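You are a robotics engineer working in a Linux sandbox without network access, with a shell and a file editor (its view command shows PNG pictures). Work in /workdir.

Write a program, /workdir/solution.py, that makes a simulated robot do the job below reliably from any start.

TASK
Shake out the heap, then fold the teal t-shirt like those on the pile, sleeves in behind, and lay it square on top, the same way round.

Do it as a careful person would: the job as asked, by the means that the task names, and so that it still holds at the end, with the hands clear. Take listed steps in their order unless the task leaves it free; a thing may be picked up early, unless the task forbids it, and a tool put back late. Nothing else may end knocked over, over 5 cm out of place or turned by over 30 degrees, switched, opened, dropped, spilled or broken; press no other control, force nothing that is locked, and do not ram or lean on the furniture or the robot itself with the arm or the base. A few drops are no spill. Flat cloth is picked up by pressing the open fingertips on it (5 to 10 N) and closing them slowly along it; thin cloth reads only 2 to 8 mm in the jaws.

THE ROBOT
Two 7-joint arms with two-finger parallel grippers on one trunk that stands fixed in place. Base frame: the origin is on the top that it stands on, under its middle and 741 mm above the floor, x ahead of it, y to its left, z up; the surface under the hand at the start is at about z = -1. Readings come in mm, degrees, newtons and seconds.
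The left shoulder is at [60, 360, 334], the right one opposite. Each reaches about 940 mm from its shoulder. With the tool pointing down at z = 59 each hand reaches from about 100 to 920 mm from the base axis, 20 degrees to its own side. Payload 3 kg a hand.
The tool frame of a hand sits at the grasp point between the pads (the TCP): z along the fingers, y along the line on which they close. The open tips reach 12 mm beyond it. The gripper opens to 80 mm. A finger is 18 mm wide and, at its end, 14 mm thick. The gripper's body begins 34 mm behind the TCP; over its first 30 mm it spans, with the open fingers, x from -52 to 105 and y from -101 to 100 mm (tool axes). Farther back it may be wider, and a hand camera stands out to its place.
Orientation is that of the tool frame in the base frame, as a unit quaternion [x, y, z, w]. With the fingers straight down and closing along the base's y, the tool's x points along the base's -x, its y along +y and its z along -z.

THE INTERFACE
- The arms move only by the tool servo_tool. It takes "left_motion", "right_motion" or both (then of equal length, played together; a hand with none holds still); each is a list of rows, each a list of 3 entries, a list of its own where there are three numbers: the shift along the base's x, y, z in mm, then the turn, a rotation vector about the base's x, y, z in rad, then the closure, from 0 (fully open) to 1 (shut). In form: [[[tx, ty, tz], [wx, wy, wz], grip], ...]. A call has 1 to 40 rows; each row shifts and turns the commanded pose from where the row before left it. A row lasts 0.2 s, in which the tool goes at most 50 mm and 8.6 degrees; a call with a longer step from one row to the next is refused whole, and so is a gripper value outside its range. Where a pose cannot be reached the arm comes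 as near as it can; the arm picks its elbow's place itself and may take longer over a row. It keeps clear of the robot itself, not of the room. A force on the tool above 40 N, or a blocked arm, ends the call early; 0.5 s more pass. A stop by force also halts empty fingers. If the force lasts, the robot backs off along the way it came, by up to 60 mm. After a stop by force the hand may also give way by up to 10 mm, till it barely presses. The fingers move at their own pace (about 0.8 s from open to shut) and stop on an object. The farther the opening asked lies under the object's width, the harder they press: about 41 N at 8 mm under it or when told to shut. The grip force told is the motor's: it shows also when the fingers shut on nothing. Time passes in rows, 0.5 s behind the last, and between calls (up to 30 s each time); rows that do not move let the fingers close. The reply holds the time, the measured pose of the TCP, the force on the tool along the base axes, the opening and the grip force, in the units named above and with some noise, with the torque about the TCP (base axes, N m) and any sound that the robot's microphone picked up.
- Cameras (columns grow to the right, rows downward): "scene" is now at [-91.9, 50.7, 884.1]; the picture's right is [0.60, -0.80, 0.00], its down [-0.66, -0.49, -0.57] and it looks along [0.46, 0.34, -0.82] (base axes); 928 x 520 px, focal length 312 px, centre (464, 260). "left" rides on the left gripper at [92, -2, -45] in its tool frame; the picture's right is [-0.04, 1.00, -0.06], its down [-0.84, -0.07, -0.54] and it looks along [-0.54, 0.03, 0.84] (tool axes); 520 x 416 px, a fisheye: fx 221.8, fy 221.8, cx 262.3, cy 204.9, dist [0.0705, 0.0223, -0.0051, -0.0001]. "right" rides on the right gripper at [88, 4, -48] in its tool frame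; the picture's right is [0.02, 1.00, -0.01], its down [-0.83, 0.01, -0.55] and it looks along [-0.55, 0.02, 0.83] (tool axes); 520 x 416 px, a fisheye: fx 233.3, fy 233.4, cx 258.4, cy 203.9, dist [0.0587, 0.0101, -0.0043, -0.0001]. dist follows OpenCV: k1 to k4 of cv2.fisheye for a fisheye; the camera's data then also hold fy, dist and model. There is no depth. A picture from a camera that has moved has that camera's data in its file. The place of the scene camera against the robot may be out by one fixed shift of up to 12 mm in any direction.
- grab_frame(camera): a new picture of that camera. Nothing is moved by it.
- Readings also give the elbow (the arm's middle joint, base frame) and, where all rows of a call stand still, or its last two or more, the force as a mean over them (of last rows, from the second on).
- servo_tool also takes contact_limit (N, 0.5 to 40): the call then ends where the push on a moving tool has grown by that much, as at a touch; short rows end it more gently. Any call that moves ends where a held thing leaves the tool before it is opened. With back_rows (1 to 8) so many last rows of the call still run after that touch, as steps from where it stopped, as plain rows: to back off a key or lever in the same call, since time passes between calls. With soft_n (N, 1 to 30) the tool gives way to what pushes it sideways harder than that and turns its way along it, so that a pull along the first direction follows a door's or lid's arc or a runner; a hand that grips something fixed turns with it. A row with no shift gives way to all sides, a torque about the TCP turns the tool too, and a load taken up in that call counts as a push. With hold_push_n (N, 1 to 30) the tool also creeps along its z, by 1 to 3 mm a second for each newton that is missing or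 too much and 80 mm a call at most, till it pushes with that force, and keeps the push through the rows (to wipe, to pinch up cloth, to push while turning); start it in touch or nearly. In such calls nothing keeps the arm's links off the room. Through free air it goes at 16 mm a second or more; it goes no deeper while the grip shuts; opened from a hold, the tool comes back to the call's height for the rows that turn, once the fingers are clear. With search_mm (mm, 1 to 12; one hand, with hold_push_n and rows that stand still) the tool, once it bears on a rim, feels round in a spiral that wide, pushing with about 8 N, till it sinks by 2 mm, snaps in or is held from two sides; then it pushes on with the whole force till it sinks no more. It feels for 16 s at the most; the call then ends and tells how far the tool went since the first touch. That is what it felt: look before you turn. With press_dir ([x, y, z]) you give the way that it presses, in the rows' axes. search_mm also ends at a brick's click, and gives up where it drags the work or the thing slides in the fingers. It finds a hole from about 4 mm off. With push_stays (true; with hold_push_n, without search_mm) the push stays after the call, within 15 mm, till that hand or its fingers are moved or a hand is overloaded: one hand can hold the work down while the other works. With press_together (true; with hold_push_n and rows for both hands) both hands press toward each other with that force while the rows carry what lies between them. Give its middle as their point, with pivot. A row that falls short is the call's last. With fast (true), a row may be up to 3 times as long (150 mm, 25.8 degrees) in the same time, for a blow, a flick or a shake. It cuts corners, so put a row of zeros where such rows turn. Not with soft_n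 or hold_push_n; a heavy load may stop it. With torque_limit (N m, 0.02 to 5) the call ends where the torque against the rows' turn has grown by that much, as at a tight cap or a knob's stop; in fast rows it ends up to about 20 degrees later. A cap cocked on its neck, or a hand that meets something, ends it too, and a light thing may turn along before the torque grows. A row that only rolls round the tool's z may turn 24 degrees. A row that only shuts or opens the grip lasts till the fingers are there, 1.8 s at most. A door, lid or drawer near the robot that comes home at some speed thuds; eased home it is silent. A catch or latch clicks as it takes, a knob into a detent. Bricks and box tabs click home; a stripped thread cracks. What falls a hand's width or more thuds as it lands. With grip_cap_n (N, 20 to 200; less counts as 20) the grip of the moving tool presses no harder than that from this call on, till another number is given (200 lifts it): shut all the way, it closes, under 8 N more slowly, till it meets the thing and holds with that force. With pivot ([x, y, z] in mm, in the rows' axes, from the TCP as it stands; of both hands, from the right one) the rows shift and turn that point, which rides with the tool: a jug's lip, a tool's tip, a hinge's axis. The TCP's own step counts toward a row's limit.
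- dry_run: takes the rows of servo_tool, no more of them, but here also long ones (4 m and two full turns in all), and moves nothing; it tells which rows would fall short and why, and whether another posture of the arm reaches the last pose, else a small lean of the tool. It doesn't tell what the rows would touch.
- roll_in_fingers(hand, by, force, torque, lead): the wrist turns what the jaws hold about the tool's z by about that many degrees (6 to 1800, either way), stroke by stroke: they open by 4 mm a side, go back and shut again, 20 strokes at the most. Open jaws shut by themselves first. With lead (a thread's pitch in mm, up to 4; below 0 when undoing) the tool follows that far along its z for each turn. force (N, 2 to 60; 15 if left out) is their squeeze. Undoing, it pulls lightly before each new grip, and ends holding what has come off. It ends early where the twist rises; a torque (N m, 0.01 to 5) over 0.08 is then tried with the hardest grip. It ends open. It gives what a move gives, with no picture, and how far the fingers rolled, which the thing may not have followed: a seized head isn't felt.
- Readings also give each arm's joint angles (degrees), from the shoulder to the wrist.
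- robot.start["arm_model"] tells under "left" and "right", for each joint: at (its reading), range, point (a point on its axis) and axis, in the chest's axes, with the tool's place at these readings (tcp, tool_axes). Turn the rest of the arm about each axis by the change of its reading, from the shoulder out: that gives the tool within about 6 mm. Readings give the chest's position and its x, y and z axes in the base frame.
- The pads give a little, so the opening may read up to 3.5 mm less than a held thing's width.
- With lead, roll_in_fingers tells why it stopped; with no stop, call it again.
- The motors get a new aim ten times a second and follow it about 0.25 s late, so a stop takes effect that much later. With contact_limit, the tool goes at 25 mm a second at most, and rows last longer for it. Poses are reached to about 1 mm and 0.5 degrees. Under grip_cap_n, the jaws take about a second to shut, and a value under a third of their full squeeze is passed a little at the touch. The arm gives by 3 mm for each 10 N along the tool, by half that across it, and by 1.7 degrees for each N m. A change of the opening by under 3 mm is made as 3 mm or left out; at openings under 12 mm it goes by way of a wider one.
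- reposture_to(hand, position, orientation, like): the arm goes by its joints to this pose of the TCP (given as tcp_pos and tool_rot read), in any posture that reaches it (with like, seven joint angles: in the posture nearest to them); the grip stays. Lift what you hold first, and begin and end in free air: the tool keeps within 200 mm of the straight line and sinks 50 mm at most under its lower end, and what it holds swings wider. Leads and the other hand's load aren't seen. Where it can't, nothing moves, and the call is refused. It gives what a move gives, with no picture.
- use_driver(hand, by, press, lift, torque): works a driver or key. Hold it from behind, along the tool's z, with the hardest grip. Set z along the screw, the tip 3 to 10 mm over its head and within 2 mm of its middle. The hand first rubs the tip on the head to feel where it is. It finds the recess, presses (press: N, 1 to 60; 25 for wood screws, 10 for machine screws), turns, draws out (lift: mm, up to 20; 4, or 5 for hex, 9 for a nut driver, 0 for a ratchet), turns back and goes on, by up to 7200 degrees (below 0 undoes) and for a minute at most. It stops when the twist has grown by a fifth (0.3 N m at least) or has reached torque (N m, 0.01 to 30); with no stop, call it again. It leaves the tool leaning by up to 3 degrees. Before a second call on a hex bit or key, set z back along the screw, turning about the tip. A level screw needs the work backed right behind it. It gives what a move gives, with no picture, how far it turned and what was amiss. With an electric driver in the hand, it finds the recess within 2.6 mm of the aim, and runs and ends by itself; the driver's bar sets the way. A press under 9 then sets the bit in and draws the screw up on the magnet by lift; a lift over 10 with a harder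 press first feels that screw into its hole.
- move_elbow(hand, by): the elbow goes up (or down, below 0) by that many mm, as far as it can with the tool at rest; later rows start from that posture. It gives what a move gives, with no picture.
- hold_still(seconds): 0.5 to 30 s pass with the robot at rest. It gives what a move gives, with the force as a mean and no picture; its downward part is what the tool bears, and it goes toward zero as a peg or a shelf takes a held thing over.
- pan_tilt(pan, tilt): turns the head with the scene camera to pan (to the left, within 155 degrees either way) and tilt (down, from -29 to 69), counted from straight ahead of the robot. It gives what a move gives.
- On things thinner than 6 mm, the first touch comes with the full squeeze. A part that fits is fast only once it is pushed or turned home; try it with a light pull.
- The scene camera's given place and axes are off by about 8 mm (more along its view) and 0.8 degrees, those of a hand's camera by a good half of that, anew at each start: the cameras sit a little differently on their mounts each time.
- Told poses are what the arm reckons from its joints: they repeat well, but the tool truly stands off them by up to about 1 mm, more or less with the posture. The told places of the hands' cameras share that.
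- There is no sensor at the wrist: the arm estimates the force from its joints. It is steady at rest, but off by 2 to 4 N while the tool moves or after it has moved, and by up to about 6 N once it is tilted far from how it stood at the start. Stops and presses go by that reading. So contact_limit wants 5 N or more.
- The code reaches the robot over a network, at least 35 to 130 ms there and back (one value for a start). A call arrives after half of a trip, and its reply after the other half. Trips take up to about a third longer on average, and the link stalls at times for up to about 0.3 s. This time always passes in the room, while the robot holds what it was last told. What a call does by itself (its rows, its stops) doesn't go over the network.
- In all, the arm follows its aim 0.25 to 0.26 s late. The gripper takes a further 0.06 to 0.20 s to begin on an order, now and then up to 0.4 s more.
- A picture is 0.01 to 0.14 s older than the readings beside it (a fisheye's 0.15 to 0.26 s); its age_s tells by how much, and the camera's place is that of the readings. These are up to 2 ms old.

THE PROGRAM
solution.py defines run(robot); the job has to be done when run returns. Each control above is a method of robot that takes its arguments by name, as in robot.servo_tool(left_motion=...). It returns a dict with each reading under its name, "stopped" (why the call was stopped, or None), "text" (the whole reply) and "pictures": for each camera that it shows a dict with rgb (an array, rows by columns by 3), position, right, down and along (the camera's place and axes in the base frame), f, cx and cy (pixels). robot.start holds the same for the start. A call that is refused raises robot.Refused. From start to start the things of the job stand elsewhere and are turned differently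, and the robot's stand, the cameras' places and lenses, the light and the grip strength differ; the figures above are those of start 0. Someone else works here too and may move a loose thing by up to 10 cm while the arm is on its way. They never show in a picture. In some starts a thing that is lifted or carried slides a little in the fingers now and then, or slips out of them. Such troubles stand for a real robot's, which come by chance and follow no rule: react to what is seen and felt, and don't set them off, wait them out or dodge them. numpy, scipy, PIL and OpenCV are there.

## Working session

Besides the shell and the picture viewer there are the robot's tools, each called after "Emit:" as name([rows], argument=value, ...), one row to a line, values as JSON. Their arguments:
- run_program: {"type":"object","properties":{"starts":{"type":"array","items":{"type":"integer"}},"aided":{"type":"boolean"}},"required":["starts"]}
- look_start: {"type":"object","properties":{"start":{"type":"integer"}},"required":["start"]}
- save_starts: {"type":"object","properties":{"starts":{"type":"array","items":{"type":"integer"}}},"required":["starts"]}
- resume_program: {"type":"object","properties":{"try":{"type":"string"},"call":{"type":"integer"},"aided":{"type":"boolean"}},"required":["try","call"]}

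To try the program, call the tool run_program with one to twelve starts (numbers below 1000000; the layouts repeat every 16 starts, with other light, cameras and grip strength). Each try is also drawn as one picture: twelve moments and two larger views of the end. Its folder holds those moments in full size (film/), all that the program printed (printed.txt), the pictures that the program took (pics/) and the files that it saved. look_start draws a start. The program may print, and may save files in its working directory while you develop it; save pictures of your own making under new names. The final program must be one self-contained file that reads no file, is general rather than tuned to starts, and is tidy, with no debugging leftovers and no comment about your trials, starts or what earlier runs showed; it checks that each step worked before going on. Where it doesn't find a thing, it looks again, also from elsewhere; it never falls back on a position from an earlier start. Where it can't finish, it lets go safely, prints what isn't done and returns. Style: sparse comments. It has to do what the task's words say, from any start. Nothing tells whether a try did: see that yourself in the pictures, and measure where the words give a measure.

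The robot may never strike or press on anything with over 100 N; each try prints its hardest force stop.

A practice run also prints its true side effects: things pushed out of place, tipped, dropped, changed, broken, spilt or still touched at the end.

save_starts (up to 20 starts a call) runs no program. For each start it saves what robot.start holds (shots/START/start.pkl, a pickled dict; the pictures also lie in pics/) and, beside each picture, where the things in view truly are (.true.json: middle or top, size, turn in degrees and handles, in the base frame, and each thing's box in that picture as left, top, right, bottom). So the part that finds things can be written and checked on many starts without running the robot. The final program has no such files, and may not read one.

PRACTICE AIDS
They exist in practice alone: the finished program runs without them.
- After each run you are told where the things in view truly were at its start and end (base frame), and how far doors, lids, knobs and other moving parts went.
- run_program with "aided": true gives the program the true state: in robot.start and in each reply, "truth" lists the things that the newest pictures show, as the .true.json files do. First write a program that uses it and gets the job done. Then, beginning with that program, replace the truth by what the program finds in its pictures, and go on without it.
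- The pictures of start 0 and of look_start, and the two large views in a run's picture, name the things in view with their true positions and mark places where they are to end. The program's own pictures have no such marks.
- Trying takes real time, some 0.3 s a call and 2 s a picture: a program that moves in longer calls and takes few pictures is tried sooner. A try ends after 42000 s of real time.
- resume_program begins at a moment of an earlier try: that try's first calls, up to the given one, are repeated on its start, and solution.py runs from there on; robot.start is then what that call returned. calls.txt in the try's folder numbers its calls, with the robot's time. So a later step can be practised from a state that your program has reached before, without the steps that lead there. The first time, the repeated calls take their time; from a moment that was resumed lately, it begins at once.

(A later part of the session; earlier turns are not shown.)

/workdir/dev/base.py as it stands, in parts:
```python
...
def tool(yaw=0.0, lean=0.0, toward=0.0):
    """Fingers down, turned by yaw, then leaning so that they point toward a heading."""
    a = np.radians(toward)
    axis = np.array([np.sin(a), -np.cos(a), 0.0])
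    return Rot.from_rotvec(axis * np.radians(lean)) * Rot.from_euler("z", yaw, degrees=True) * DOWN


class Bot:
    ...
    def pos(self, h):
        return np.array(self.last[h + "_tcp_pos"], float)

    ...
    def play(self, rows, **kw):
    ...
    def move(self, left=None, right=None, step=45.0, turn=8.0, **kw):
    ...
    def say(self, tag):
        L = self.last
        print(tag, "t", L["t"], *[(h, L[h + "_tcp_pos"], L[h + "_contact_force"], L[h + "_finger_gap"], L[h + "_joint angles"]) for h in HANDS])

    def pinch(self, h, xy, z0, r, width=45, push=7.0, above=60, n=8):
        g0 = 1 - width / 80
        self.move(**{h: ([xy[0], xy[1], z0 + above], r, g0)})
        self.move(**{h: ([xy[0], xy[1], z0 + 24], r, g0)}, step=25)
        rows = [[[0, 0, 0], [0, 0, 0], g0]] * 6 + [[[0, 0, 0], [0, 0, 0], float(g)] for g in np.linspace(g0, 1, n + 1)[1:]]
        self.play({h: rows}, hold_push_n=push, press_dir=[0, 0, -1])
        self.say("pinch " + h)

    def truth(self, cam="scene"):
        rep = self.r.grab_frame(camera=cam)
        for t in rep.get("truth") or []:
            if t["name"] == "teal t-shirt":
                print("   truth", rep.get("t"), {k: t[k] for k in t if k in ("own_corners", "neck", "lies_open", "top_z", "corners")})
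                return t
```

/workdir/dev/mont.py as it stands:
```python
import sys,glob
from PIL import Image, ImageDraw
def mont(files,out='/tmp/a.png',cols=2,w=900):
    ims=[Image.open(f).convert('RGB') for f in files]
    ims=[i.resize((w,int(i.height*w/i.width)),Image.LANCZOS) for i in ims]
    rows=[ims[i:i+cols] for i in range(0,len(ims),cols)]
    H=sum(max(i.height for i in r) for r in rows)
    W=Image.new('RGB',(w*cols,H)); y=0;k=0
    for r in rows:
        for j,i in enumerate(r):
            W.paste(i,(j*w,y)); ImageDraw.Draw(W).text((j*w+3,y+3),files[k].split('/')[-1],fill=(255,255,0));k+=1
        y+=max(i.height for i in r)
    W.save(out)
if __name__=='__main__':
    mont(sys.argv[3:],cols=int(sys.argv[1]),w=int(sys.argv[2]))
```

Emit:
resume_program(try="004_start0", call=18, aided=true)

```text
start 0: the program ran to its end; ended at 48 s after 20 calls; force stops 0; side effects: class tee is still touched; picture: runs/005_start0/film.png
truly, at the start (base frame, mm): teal t-shirt middle [365.0, 460.0, 31.0], its own corners (two of the hem, then the upper outer ends) [[289.0, 437.0, 0.0], [357.0, 462.0, 0.0], [436.0, 376.0, 0.0], [294.0, 522.0, 0.0]], the middle of its top edge [451.0, 458.0, 4.0], 21% lying open; centre cap middle [239.0, 645.0, 18.0], turned 101.0 degrees; clock movement middle [296.0, 733.0, 31.0], turned -79.0 degrees; hour hand middle [192.0, 622.0, 16.0], turned -169.0 degrees; hour marker middle [158.0, 558.0, 15.0], turned 101.0 degrees; dial nut middle [227.0, 704.0, 16.0], turned 101.0 degrees; quarter marker middle [150.0, 598.0, 15.0], turned 101.0 degrees; clock parts board middle [214.0, 671.0, 8.0], turned -79.0 degrees; yellow towel middle [488.0, -278.0, 23.0], its own corners [[384.0, -259.0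, 21.0], [464.0, -347.0, 0.0], [582.0, -244.0, 0.0], [415.0, -225.0, 0.0]], 19% lying open; hour marker middle [143.0, 637.0, 15.0], turned 101.0 degrees; hour marker middle [117.0, 550.0, 15.0], turned 101.0 degrees
truly, at the end (base frame, mm): teal t-shirt middle [399.0, 115.0, 409.0], its own corners (two of the hem, then the upper outer ends) [[401.0, 315.0, 391.0], [392.0, 212.0, 426.0], [386.0, -139.0, 504.0], [431.0, 214.0, 234.0]], the middle of its top edge [406.0, -21.0, 303.0], 20% lying open
, 95.3, 25.2]) ('right', [399.7, -98.2, 520.3], [-1.6, 4.0, 0.0], 2.5, [32.2, -22.7, 4.3, 114.5, 1.6, 88.2, 36.0])
   truth None {'corners': [[378.0, -102.0, 501.0], [415.0, -96.0, 519.0], [411.0, 328.0, 497.0], [376.0, 348.0, 489.0]], 'top_z': 525.0, 'own_corners': [[402.0, 301.0, 387.0], [389.0, 209.0, 385.0], [387.0, -98.0, 507.0], [442.0, 222.0, 199.0]], 'lies_open': 0.19, 'neck': [394.0, -11.0, 283.0]}
spread t 45.0 ('left', [399.8, 339.1, 519.2], [2.6, -10.6, -0.9], 2.0, [45.2, -44.3, -26.1, 125.5, -18.0, 95.7, 24.1]) ('right', [399.5, -108.2, 520.6], [0.8, 6.8, -2.1], 2.5, [31.8, -24.0, 3.7, 115.7, 1.6, 88.0, 35.2])
   truth None {'corners': [[378.0, -111.0, 501.0], [413.0, -108.0, 509.0], [412.0, 337.0, 498.0], [376.0, 355.0, 488.0]], 'top_z': 525.0, 'own_corners': [[403.0, 305.0, 390.0], [391.0, 211.0, 398.0], [387.0, -109.0, 507.0], [445.0, 221.0, 213.0]], 'lies_open': 0.2, 'neck': [398.0, -13.0, 290.0]}
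spread t 46.0 ('left', [400.6, 347.5, 520.4], [1.4, -14.5, 1.7], 2.0, [44.6, -44.8, -26.6, 125.4, -18.3, 95.6, 23.2]) ('right', [399.3, -118.4, 519.7], [0.2, 14.9, -1.6], 2.5, [31.4, -24.8, 3.1, 116.5, 1.3, 88.4, 34.0])
   truth None {'corners': [[378.0, -121.0, 499.0], [412.0, -118.0, 508.0], [413.0, 345.0, 500.0], [376.0, 359.0, 488.0]], 'top_z': 524.0, 'own_corners': [[404.0, 308.0, 393.0], [391.0, 212.0, 407.0], [387.0, -119.0, 506.0], [444.0, 221.0, 224.0]], 'lies_open': 0.2, 'neck': [401.0, -13.0, 295.0]}
spread t 47.0 ('left', [399.5, 358.3, 520.2], [2.0, -24.4, -1.2], 2.0, [44.1, -45.4, -27.3, 125.5, -18.6, 96.0, 21.8]) ('right', [399.8, -127.6, 520.4], [-1.7, 22.5, -0.3], 2.9, [31.1, -25.9, 2.4, 117.3, 1.4, 88.2, 33.1])
   truth None {'corners': [[382.0, -133.0, 520.0], [413.0, -126.0, 509.0], [409.0, 358.0, 507.0], [376.0, 366.0, 487.0]], 'top_z': 525.0, 'own_corners': [[399.0, 314.0, 394.0], [389.0, 214.0, 416.0], [387.0, -128.0, 506.0], [446.0, 219.0, 234.0]], 'lies_open': 0.2, 'neck': [402.0, -13.0, 302.0]}
spread t 48.0 ('left', [400.2, 368.4, 520.1], [1.3, -29.0, -1.7], 1.6, [43.4, -45.5, -27.6, 125.4, -19.6, 96.3, 21.1]) ('right', [398.7, -137.8, 519.2], [0.6, 25.7, 2.1], 3.1, [30.8, -26.8, 1.9, 118.2, 0.9, 88.6, 32.1])
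   truth None {'corners': [[381.0, -144.0, 519.0], [413.0, -136.0, 508.0], [397.0, 374.0, 484.0], [376.0, 376.0, 480.0]], 'top_z': 523.0, 'own_corners': [[403.0, 315.0, 392.0], [391.0, 212.0, 426.0], [386.0, -139.0, 504.0], [430.0, 215.0, 235.0]], 'lies_open': 0.2, 'neck': [406.0, -20.0, 303.0]}
196.10063695907593
```

```bash
cd /workdir; cat > dev/show.sh <<'EOF'
#!/bin/bash
# show.sh run cols width
cd /workdir
python3 dev/mont.py ${2:-3} ${3:-600} $(ls runs/$1*/pics/*.png | grep -v /000_ | ${4:-cat})
EOF
chmod +x dev/show.sh; head -6 runs/005_start0/printed.txt;  dev/show.sh 005 2 800 "sed -n 1p;2p;3p;8p"
```

```text
   truth None {'corners': [[368.0, 163.0, 241.0], [467.0, 112.0, 117.0], [470.0, 218.0, 191.0], [344.0, 232.0, 380.0]], 'top_z': 594.0, 'own_corners': [[443.0, 217.0, 100.0], [441.0, 139.0, 259.0], [401.0, 173.0, 575.0], [450.0, 120.0, 115.0]], 'lies_open': 0.09, 'neck': [362.0, 215.0, 333.0]}
   truth None {'corners': [[380.0, -94.0, 47.0], [459.0, -125.0, 111.0], [468.0, 178.0, 8.0], [437.0, 186.0, 3.0]], 'top_z': 155.0, 'own_corners': [[448.0, 184.0, 1.0], [420.0, -3.0, 15.0], [407.0, -100.0, 137.0], [445.0, 79.0, 2.0]], 'lies_open': 0.23, 'neck': [394.0, 39.0, 41.0]}
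   truth None {'corners': [[380.0, -93.0, 47.0], [460.0, -125.0, 111.0], [468.0, 178.0, 8.0], [437.0, 186.0, 3.0]], 'top_z': 155.0, 'own_corners': [[448.0, 184.0, 1.0], [420.0, -3.0, 15.0], [407.0, -100.0, 137.0], [445.0, 79.0, 2.0]], 'lies_open': 0.23, 'neck': [394.0, 39.0, 41.0]}
pinch left t 40.6 ('left', [445.9, 78.7, 19.9], [1.0, -2.9, 7.5], 2.0, [53.4, 27.8, -13.2, 138.6, 23.8, 14.8, 18.5]) ('right', [419.5, -99.4, 150.4], [-1.0, -0.6, 0.2], 2.5, [29.5, 1.7, 6.3, 148.0, 0.3, 30.4, 35.1])
139.30790162086487
spread t 44.0 ('left', [399.0, 329.4, 518.1], [1.5, -5.3, -3.3], 2.0, [45.7, -44.0, -25.4, 125.8, -17.7, 95.3, 25.2]) ('right', [399.7, -98.2, 520.3], [-1.6, 4.0, 0.0], 2.5, [32.2, -22.7, 4.3, 114.5, 1.6, 88.2, 36.0])
```

View /tmp/a.png

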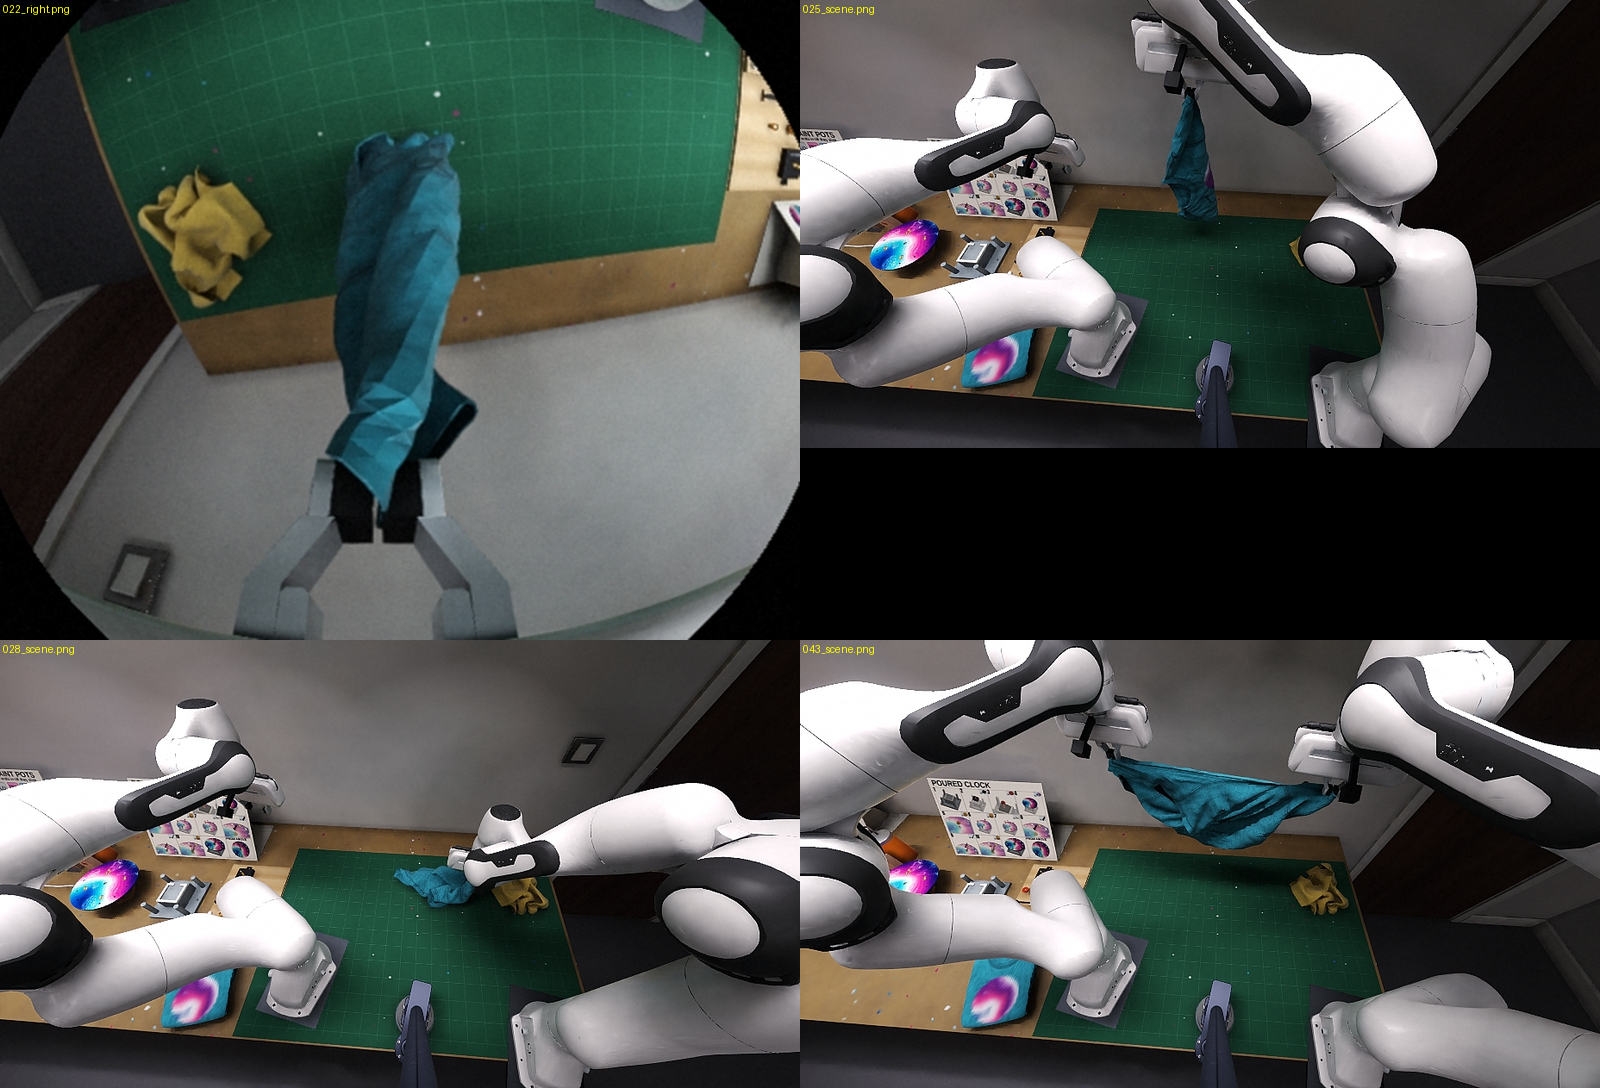

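```bash
cd /workdir; cat > dev/e4.py <<'EOF'

def run(robot):
    import time, os
    b = Bot(robot)
    t0 = time.time()
    b.move(left=([250, 330, 400],), right=([250, -100, 400],))
    b.say("back")
    b.move(left=([250, 330, 330],), right=([250, -100, 330],))
    b.move(left=([560, 330, 40],), right=([560, -100, 40],))
    b.say("laid")
    b.move(left=(None, None, 0.4))
    b.move(left=([480, 300, 300], tool(0, 20, 180)))
    t = b.truth()
    t = b.truth("left")
    print(time.time() - t0)
EOF
cat dev/base.py dev/e4.py > solution.py; cat runs/005_start0/calls.txt | tail -22
```

```text
17 22.1 s grab_frame
18 22.2 s grab_frame
19 24.4 s servo_tool
20 24.5 s grab_frame
21 25.4 s servo_tool
22 29.1 s servo_tool
23 29.2 s grab_frame
24 32.4 s servo_tool
25 32.5 s grab_frame
26 34.2 s servo_tool
27 35.2 s servo_tool
28 40.6 s servo_tool
29 44.0 s servo_tool
30 44.1 s grab_frame
31 45.0 s servo_tool
32 45.1 s grab_frame
33 46.0 s servo_tool
34 46.2 s grab_frame
35 47.0 s servo_tool
36 47.1 s grab_frame
37 48.0 s servo_tool
38 48.1 s grab_frame
```

Emit:
resume_program(try="005_start0", call=30, aided=true)

```text
start 0: the program ran to its end; ended at 54 s after 7 calls; force stops 0; side effects: class tee is still touched; picture: runs/006_start0/film.png
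truly, at the start (base frame, mm): teal t-shirt middle [365.0, 460.0, 31.0], its own corners (two of the hem, then the upper outer ends) [[289.0, 437.0, 0.0], [357.0, 462.0, 0.0], [436.0, 376.0, 0.0], [294.0, 522.0, 0.0]], the middle of its top edge [451.0, 458.0, 4.0], 21% lying open; centre cap middle [239.0, 645.0, 18.0], turned 101.0 degrees; clock movement middle [296.0, 733.0, 31.0], turned -79.0 degrees; hour hand middle [192.0, 622.0, 16.0], turned -169.0 degrees; hour marker middle [158.0, 558.0, 15.0], turned 101.0 degrees; dial nut middle [227.0, 704.0, 16.0], turned 101.0 degrees; quarter marker middle [150.0, 598.0, 15.0], turned 101.0 degrees; clock parts board middle [214.0, 671.0, 8.0], turned -79.0 degrees; yellow towel middle [488.0, -278.0, 23.0], its own corners [[384.0, -259.0, 21.0], [464.0, -347.0, 0.0], [582.0, -244.0, 0.0], [415.0, -225.0, 0.0]], 19% lying open; hour marker middle [143.0, 637.0, 15.0], turned 101.0 degrees; hour marker middle [117.0, 550.0, 15.0], turned 101.0 degrees
truly, at the end (base frame, mm): teal t-shirt middle [462.0, 86.0, 9.0], its own corners (two of the hem, then the upper outer ends) [[500.0, 281.0, 1.0], [488.0, 147.0, 3.0], [547.0, -102.0, 24.0], [307.0, 224.0, 0.0]], the middle of its top edge [355.0, -14.0, 2.0], 59% lying open; yellow towel middle [488.0, -278.0, 23.0], its own corners [[384.0, -259.0, 21.0], [464.0, -347.0, 0.0], [582.0, -244.0, 0.0], [415.0, -225.0, 0.0]], 19% lying open
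back t 45.8 ('left', [250.4, 330.0, 399.8], [0.1, -6.1, 0.9], 2.0, [38.2, -75.9, -16.4, 159.0, -16.4, 96.4, 32.4]) ('right', [250.0, -100.0, 400.3], [0.8, 5.5, -0.2], 2.5, [38.2, -44.9, 12.4, 147.5, 8.8, 76.8, 44.8])
laid t 49.7 ('left', [560.0, 329.0, 39.6], [-0.3, -6.2, -0.3], 2.0, [41.4, 31.6, -32.6, 132.9, 40.0, 25.5, -24.5]) ('right', [560.3, -99.4, 39.7], [0.0, 2.1, 0.2], 2.5, [22.6, 32.1, 4.4, 122.6, -5.5, 25.5, 31.2])
   truth None {'corners': [[369.0, -31.0, 15.0], [575.0, -101.0, 37.0], [567.0, 261.0, 1.0], [304.0, 240.0, 3.0]], 'top_z': 43.0, 'own_corners': [[500.0, 281.0, 1.0], [488.0, 147.0, 3.0], [547.0, -102.0, 24.0], [307.0, 224.0, 0.0]], 'lies_open': 0.59, 'neck': [355.0, -14.0, 2.0]}
   truth None {'corners': [[369.0, -31.0, 15.0], [575.0, -101.0, 37.0], [567.0, 261.0, 1.0], [304.0, 240.0, 3.0]], 'top_z': 43.0, 'own_corners': [[500.0, 281.0, 1.0], [488.0, 147.0, 3.0], [547.0, -102.0, 24.0], [307.0, 224.0, 0.0]], 'lies_open': 0.59, 'neck': [355.0, -14.0, 2.0]}
54.18106746673584
```

```bash
cd /workdir; dev/show.sh 006 2 900 "tail -2"
```

```text
(no output)
```

View /tmp/a.png

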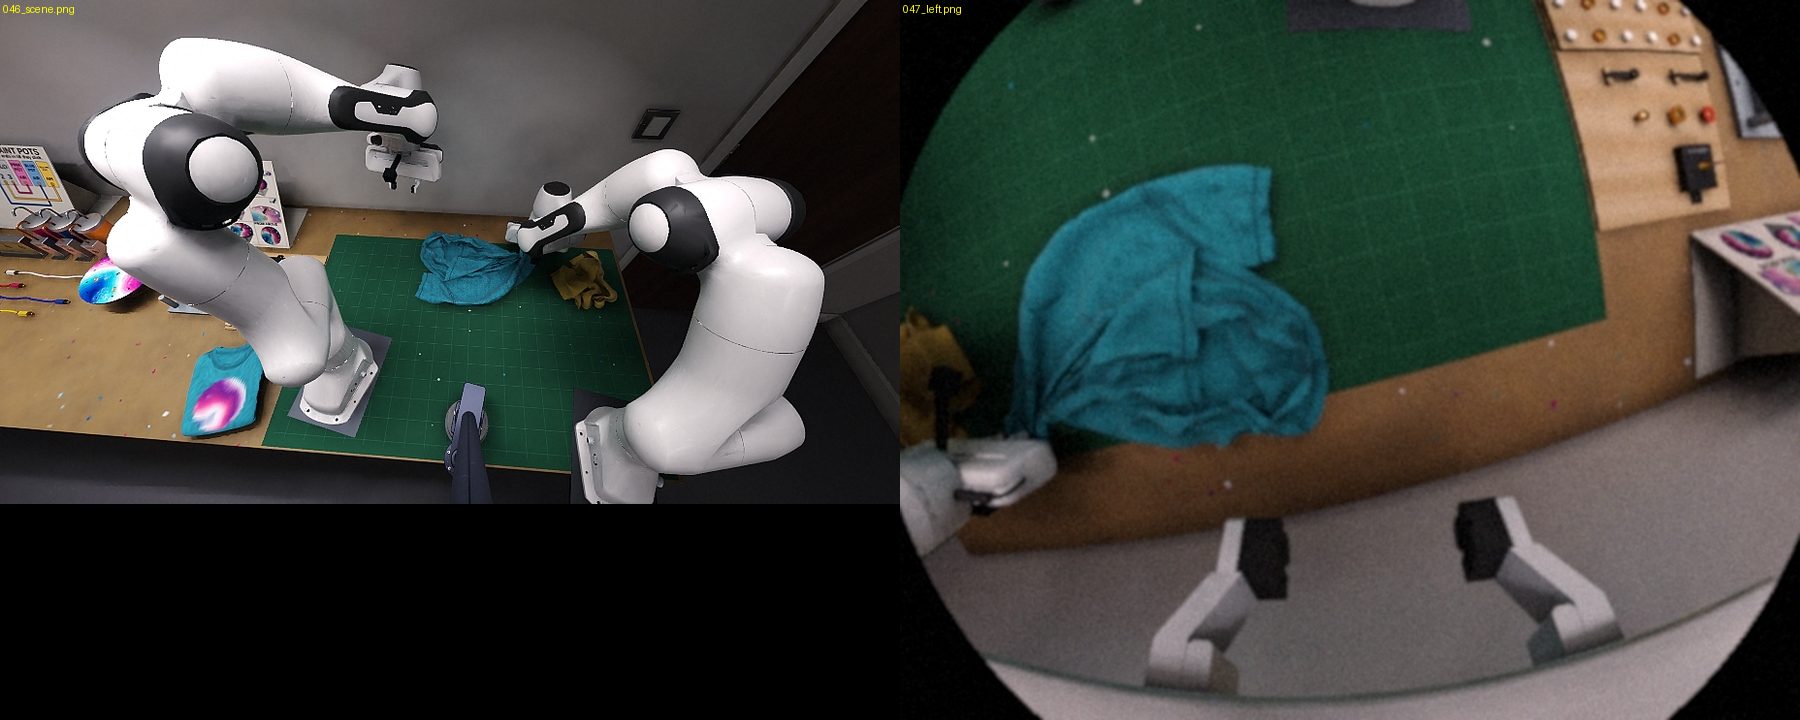

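```bash
cd /workdir; cat > dev/e5.py <<'EOF'

def run(robot):
    import time, os
    b = Bot(robot)
    t0 = time.time()
    b.move(left=([380, 150, 200], tool(0)))
    b.pinch("left", [305, 222], 0, tool(0, 20, 180), width=40)
    b.move(left=([400, 260, 300], tool(0)), right=([450, -80, 300],))
    b.move(left=([420, 370, 520], tool(0)), right=([420, -70, 520],))
    b.say("spread")
    b.truth()
    b.move(left=([420, 420, 520], tool(0)), right=([420, -120, 520],), step=5, contact_limit=5)
    b.say("spread")
    b.truth()
    sh = [[[0, 0, 70], [0, 0, 0], 1], [[0, 0, 0], [0, 0, 0], 1], [[0, 0, -70], [0, 0, 0], 1], [[0, 0, 0], [0, 0, 0], 1]] * 2
    b.play({"left": sh, "right": sh}, fast=True)
    b.say("shaken")
    b.truth()
    b.truth("left")
    yl, yr = b.pos("left")[1] - 5, b.pos("right")[1] + 5
    b.move(left=([260, yl, 470],), right=([260, yr, 470],))
    b.say("back")
    b.move(left=([260, yl, 390],), right=([260, yr, 390],))
    b.say("back")
    b.move(left=([570, yl, 40],), right=([570, yr, 40],))
    b.say("laid")
    b.move(left=(None, None, 0.4), right=(None, None, 0.4))
    b.move(left=([480, 300, 350], tool(0, 20, 180)), right=([480, -50, 350], tool(0, 20, 180)))
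    t = b.truth()
    t = b.truth("left")
    t = b.truth("right")
    print(time.time() - t0)
EOF
cat dev/base.py dev/e5.py > solution.py; cat runs/006_start0/calls.txt | tail -2
```

```text
36 53.5 s grab_frame
37 53.7 s grab_frame
```

Emit:
resume_program(try="006_start0", call=37, aided=true)

```text
start 0: the program ran to its end; ended at 83 s after 20 calls; force stops 0; side effects: none; picture: runs/007_start0/film.png
truly, at the start (base frame, mm): teal t-shirt middle [365.0, 460.0, 31.0], its own corners (two of the hem, then the upper outer ends) [[289.0, 437.0, 0.0], [357.0, 462.0, 0.0], [436.0, 376.0, 0.0], [294.0, 522.0, 0.0]], the middle of its top edge [451.0, 458.0, 4.0], 21% lying open; centre cap middle [239.0, 645.0, 18.0], turned 101.0 degrees; clock movement middle [296.0, 733.0, 31.0], turned -79.0 degrees; hour hand middle [192.0, 622.0, 16.0], turned -169.0 degrees; hour marker middle [158.0, 558.0, 15.0], turned 101.0 degrees; dial nut middle [227.0, 704.0, 16.0], turned 101.0 degrees; quarter marker middle [150.0, 598.0, 15.0], turned 101.0 degrees; clock parts board middle [214.0, 671.0, 8.0], turned -79.0 degrees; yellow towel middle [488.0, -278.0, 23.0], its own corners [[384.0, -259.0, 21.0], [464.0, -347.0, 0.0], [582.0, -244.0, 0.0], [415.0, -225.0, 0.0]], 19% lying open; hour marker middle [143.0, 637.0, 15.0], turned 101.0 degrees; hour marker middle [117.0, 550.0, 15.0], turned 101.0 degrees
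truly, at the end (base frame, mm): teal t-shirt middle [524.0, 153.0, 5.0], its own corners (two of the hem, then the upper outer ends) [[347.0, 297.0, 1.0], [365.0, 2.0, 5.0], [552.0, -71.0, 11.0], [589.0, 397.0, 14.0]], the middle of its top edge [492.0, 168.0, 5.0], 64% lying open; yellow towel middle [488.0, -278.0, 23.0], its own corners [[384.0, -259.0, 21.0], [464.0, -347.0, 0.0], [582.0, -244.0, 0.0], [415.0, -225.0, 0.0]], 19% lying open
18.0, 397.0, 507.0]], 'top_z': 524.0, 'own_corners': [[439.0, 291.0, 216.0], [446.0, 6.0, 224.0], [408.0, -97.0, 506.0], [426.0, 397.0, 514.0]], 'lies_open': 0.2, 'neck': [390.0, 157.0, 444.0]}
shaken t 72.8 ('left', [420.5, 396.9, 520.3], [1.2, -4.7, -0.3], 2.9, [47.9, -45.1, -33.7, 122.3, -23.3, 97.0, 19.5]) ('right', [420.6, -97.3, 519.9], [0.6, 3.6, 0.0], 2.5, [24.7, -20.0, 9.3, 111.9, 2.9, 87.8, 33.3])
   truth None {'corners': [[402.0, -103.0, 518.0], [436.0, -95.0, 518.0], [446.0, 395.0, 499.0], [418.0, 397.0, 508.0]], 'top_z': 524.0, 'own_corners': [[438.0, 290.0, 218.0], [446.0, 4.0, 225.0], [408.0, -98.0, 506.0], [426.0, 397.0, 514.0]], 'lies_open': 0.2, 'neck': [386.0, 156.0, 447.0]}
   truth None {'corners': [[403.0, -103.0, 518.0], [434.0, -98.0, 509.0], [446.0, 395.0, 499.0], [418.0, 397.0, 508.0]], 'top_z': 524.0, 'own_corners': [[438.0, 290.0, 218.0], [447.0, 4.0, 224.0], [408.0, -98.0, 506.0], [426.0, 397.0, 514.0]], 'lies_open': 0.19, 'neck': [389.0, 156.0, 445.0]}
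back t 74.7 ('left', [259.9, 393.3, 469.2], [1.3, -5.3, -1.3], 2.9, [37.4, -73.8, -20.7, 145.7, -20.7, 105.9, 25.4]) ('right', [260.1, -93.1, 469.3], [1.8, 3.6, 0.8], 2.5, [30.9, -42.8, 15.7, 135.4, 10.3, 86.3, 41.9])
back t 75.7 ('left', [259.7, 390.9, 390.6], [0.2, -4.9, -0.8], 2.9, [34.8, -80.0, -25.0, 158.9, -25.0, 99.1, 25.9]) ('right', [259.4, -92.3, 390.1], [-0.1, 0.6, 1.3], 2.5, [31.6, -43.3, 17.7, 147.1, 12.1, 75.2, 41.6])
laid t 78.5 ('left', [570.6, 392.3, 40.2], [1.4, -5.0, -1.4], 2.9, [121.2, -42.9, -130.0, 128.6, -60.2, 37.0, 36.5]) ('right', [570.1, -91.6, 41.0], [0.2, 0.7, 1.6], 2.5, [18.4, 33.6, 8.7, 119.9, -11.2, 27.3, 35.6])
   truth None {'corners': [[358.0, -3.0, 12.0], [625.0, -38.0, 6.0], [602.0, 397.0, 7.0], [345.0, 299.0, 11.0]], 'top_z': 26.0, 'own_corners': [[347.0, 297.0, 1.0], [365.0, 2.0, 5.0], [552.0, -71.0, 11.0], [589.0, 397.0, 14.0]], 'lies_open': 0.64, 'neck': [492.0, 168.0, 5.0]}
   truth None {'corners': [[358.0, -3.0, 12.0], [625.0, -38.0, 6.0], [602.0, 397.0, 7.0], [345.0, 299.0, 11.0]], 'top_z': 26.0, 'own_corners': [[347.0, 297.0, 1.0], [365.0, 2.0, 5.0], [552.0, -71.0, 11.0], [589.0, 397.0, 14.0]], 'lies_open': 0.64, 'neck': [492.0, 168.0, 5.0]}
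   truth None {'corners': [[358.0, -3.0, 12.0], [625.0, -38.0, 6.0], [602.0, 397.0, 7.0], [345.0, 299.0, 11.0]], 'top_z': 26.0, 'own_corners': [[347.0, 297.0, 1.0], [365.0, 2.0, 5.0], [552.0, -71.0, 11.0], [589.0, 397.0, 14.0]], 'lies_open': 0.64, 'neck': [492.0, 168.0, 5.0]}
158.74997186660767
```

```bash
cd /workdir; grep -v truth runs/007*/printed.txt; dev/show.sh 007 3 640 "tail -6"
```

```text
pinch left t 64.0 ('left', [305.9, 221.0, 15.4], [2.5, -1.8, 8.5], 2.9, [69.3, 19.4, -33.6, 159.1, 47.9, 30.3, -11.4]) ('right', [560.3, -101.7, 38.3], [0.3, -1.0, 0.0], 2.5, [22.7, 32.2, 4.1, 122.8, -5.6, 25.3, 31.3])
spread t 68.1 ('left', [418.9, 369.5, 520.3], [0.7, -3.7, -1.4], 2.9, [49.7, -44.5, -32.2, 122.8, -22.1, 96.5, 22.8]) ('right', [419.3, -70.0, 520.0], [0.9, 0.8, -0.7], 2.5, [26.4, -17.2, 10.5, 109.2, 2.9, 87.9, 36.3])
  stopped: stopped in row 8 (right hand): the force on the tool changed by as much as was asked; the commanded pose now lies on the row's line, as far along as the tool got
spread t 70.5 ('left', [420.1, 397.1, 519.7], [1.1, -4.6, -0.4], 2.9, [48.0, -45.3, -33.8, 122.4, -23.5, 97.0, 19.6]) ('right', [420.2, -96.5, 519.6], [1.5, 2.1, -0.5], 2.5, [25.5, -20.0, 8.6, 112.0, 3.0, 87.7, 33.1])
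shaken t 72.8 ('left', [420.5, 396.9, 520.3], [1.2, -4.7, -0.3], 2.9, [47.9, -45.1, -33.7, 122.3, -23.3, 97.0, 19.5]) ('right', [420.6, -97.3, 519.9], [0.6, 3.6, 0.0], 2.5, [24.7, -20.0, 9.3, 111.9, 2.9, 87.8, 33.3])
back t 74.7 ('left', [259.9, 393.3, 469.2], [1.3, -5.3, -1.3], 2.9, [37.4, -73.8, -20.7, 145.7, -20.7, 105.9, 25.4]) ('right', [260.1, -93.1, 469.3], [1.8, 3.6, 0.8], 2.5, [30.9, -42.8, 15.7, 135.4, 10.3, 86.3, 41.9])
back t 75.7 ('left', [259.7, 390.9, 390.6], [0.2, -4.9, -0.8], 2.9, [34.8, -80.0, -25.0, 158.9, -25.0, 99.1, 25.9]) ('right', [259.4, -92.3, 390.1], [-0.1, 0.6, 1.3], 2.5, [31.6, -43.3, 17.7, 147.1, 12.1, 75.2, 41.6])
laid t 78.5 ('left', [570.6, 392.3, 40.2], [1.4, -5.0, -1.4], 2.9, [121.2, -42.9, -130.0, 128.6, -60.2, 37.0, 36.5]) ('right', [570.1, -91.6, 41.0], [0.2, 0.7, 1.6], 2.5, [18.4, 33.6, 8.7, 119.9, -11.2, 27.3, 35.6])
158.74997186660767
```

View /tmp/a.png

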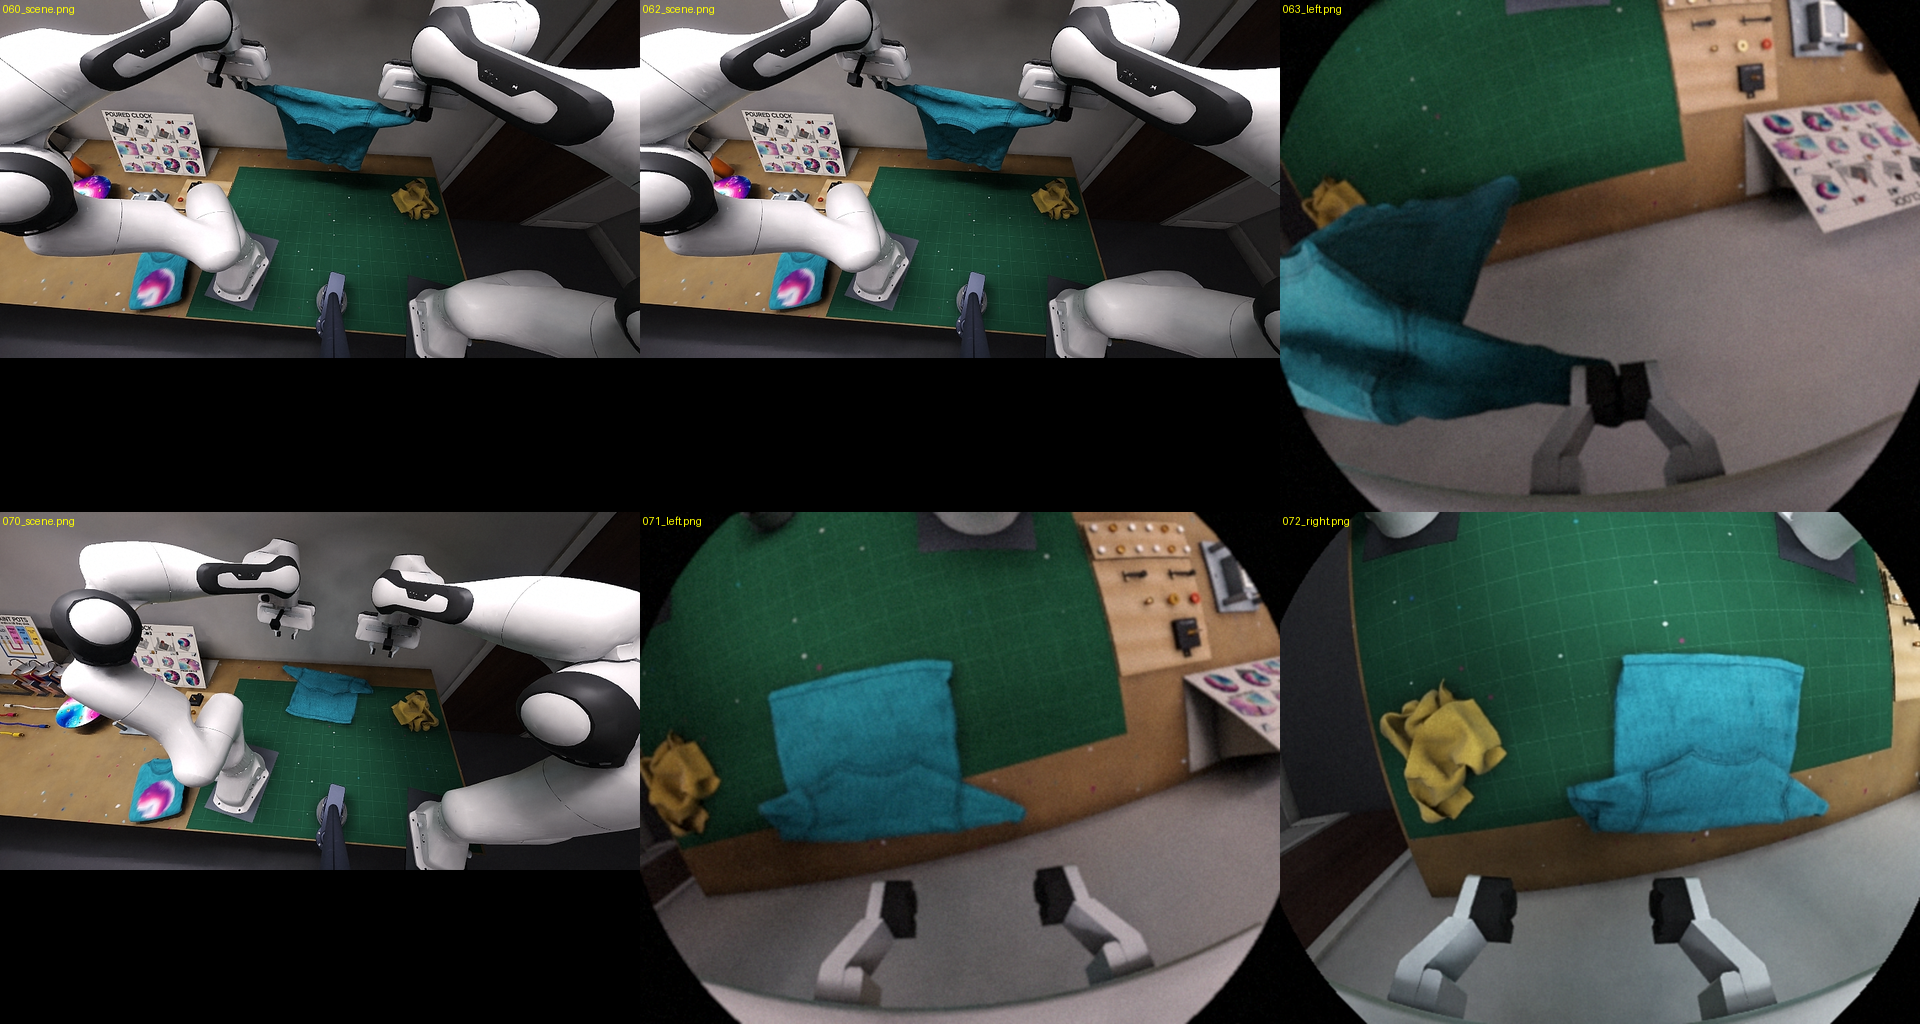

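```bash
cd /workdir; cat > dev/s1.py <<'EOF'

def run(robot):
    import time, os
    b = Bot(robot)
    t0 = time.time()
    c = [t for t in robot.start["truth"] if t["name"] == "teal t-shirt"][0]["centre"]
    def snap(cam):
        rep = robot.grab_frame(camera=cam)
        b.n += 1
        pickle.dump({"pic": rep["pictures"][cam], "truth": rep.get("truth")}, open(f"snap_{b.n:02d}_{cam}.pkl", "wb"))
        return rep.get("truth")
    a = np.degrees(np.arctan2(c[1] - 360, c[0] - 60))
    d = np.array([np.cos(np.radians(a)), np.sin(np.radians(a))])
    b.move(left=([c[0] + 55 * d[0], c[1] + 55 * d[1], 230], tool(a, 28, a + 180)), right=([430, 20, 350], tool(0, 25, 180)))
    snap("left"); snap("right")
    b.move(left=([300, 600, 320], tool(45)), right=([400, -450, 330], tool(0)))
    b.move(left=([40, 690, 260], tool(90, 28, 270)))
    b.say("pile")
    T = snap("left")
    b.move(left=([230, 680, 330], tool(60)))
    robot.pan_tilt(pan=10, tilt=60)
    b.say("park")
    T2 = snap("scene")
    for t in T:
        if "folded" in t["name"]: print(t["centre"], t["corners"], t["top_z"])
    print([t["centre"] for t in T2 if "towel" in t["name"]], round(time.time() - t0), time.ctime())
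EOF
cat dev/base.py dev/s1.py > solution.py
```

```text
(no output)
```

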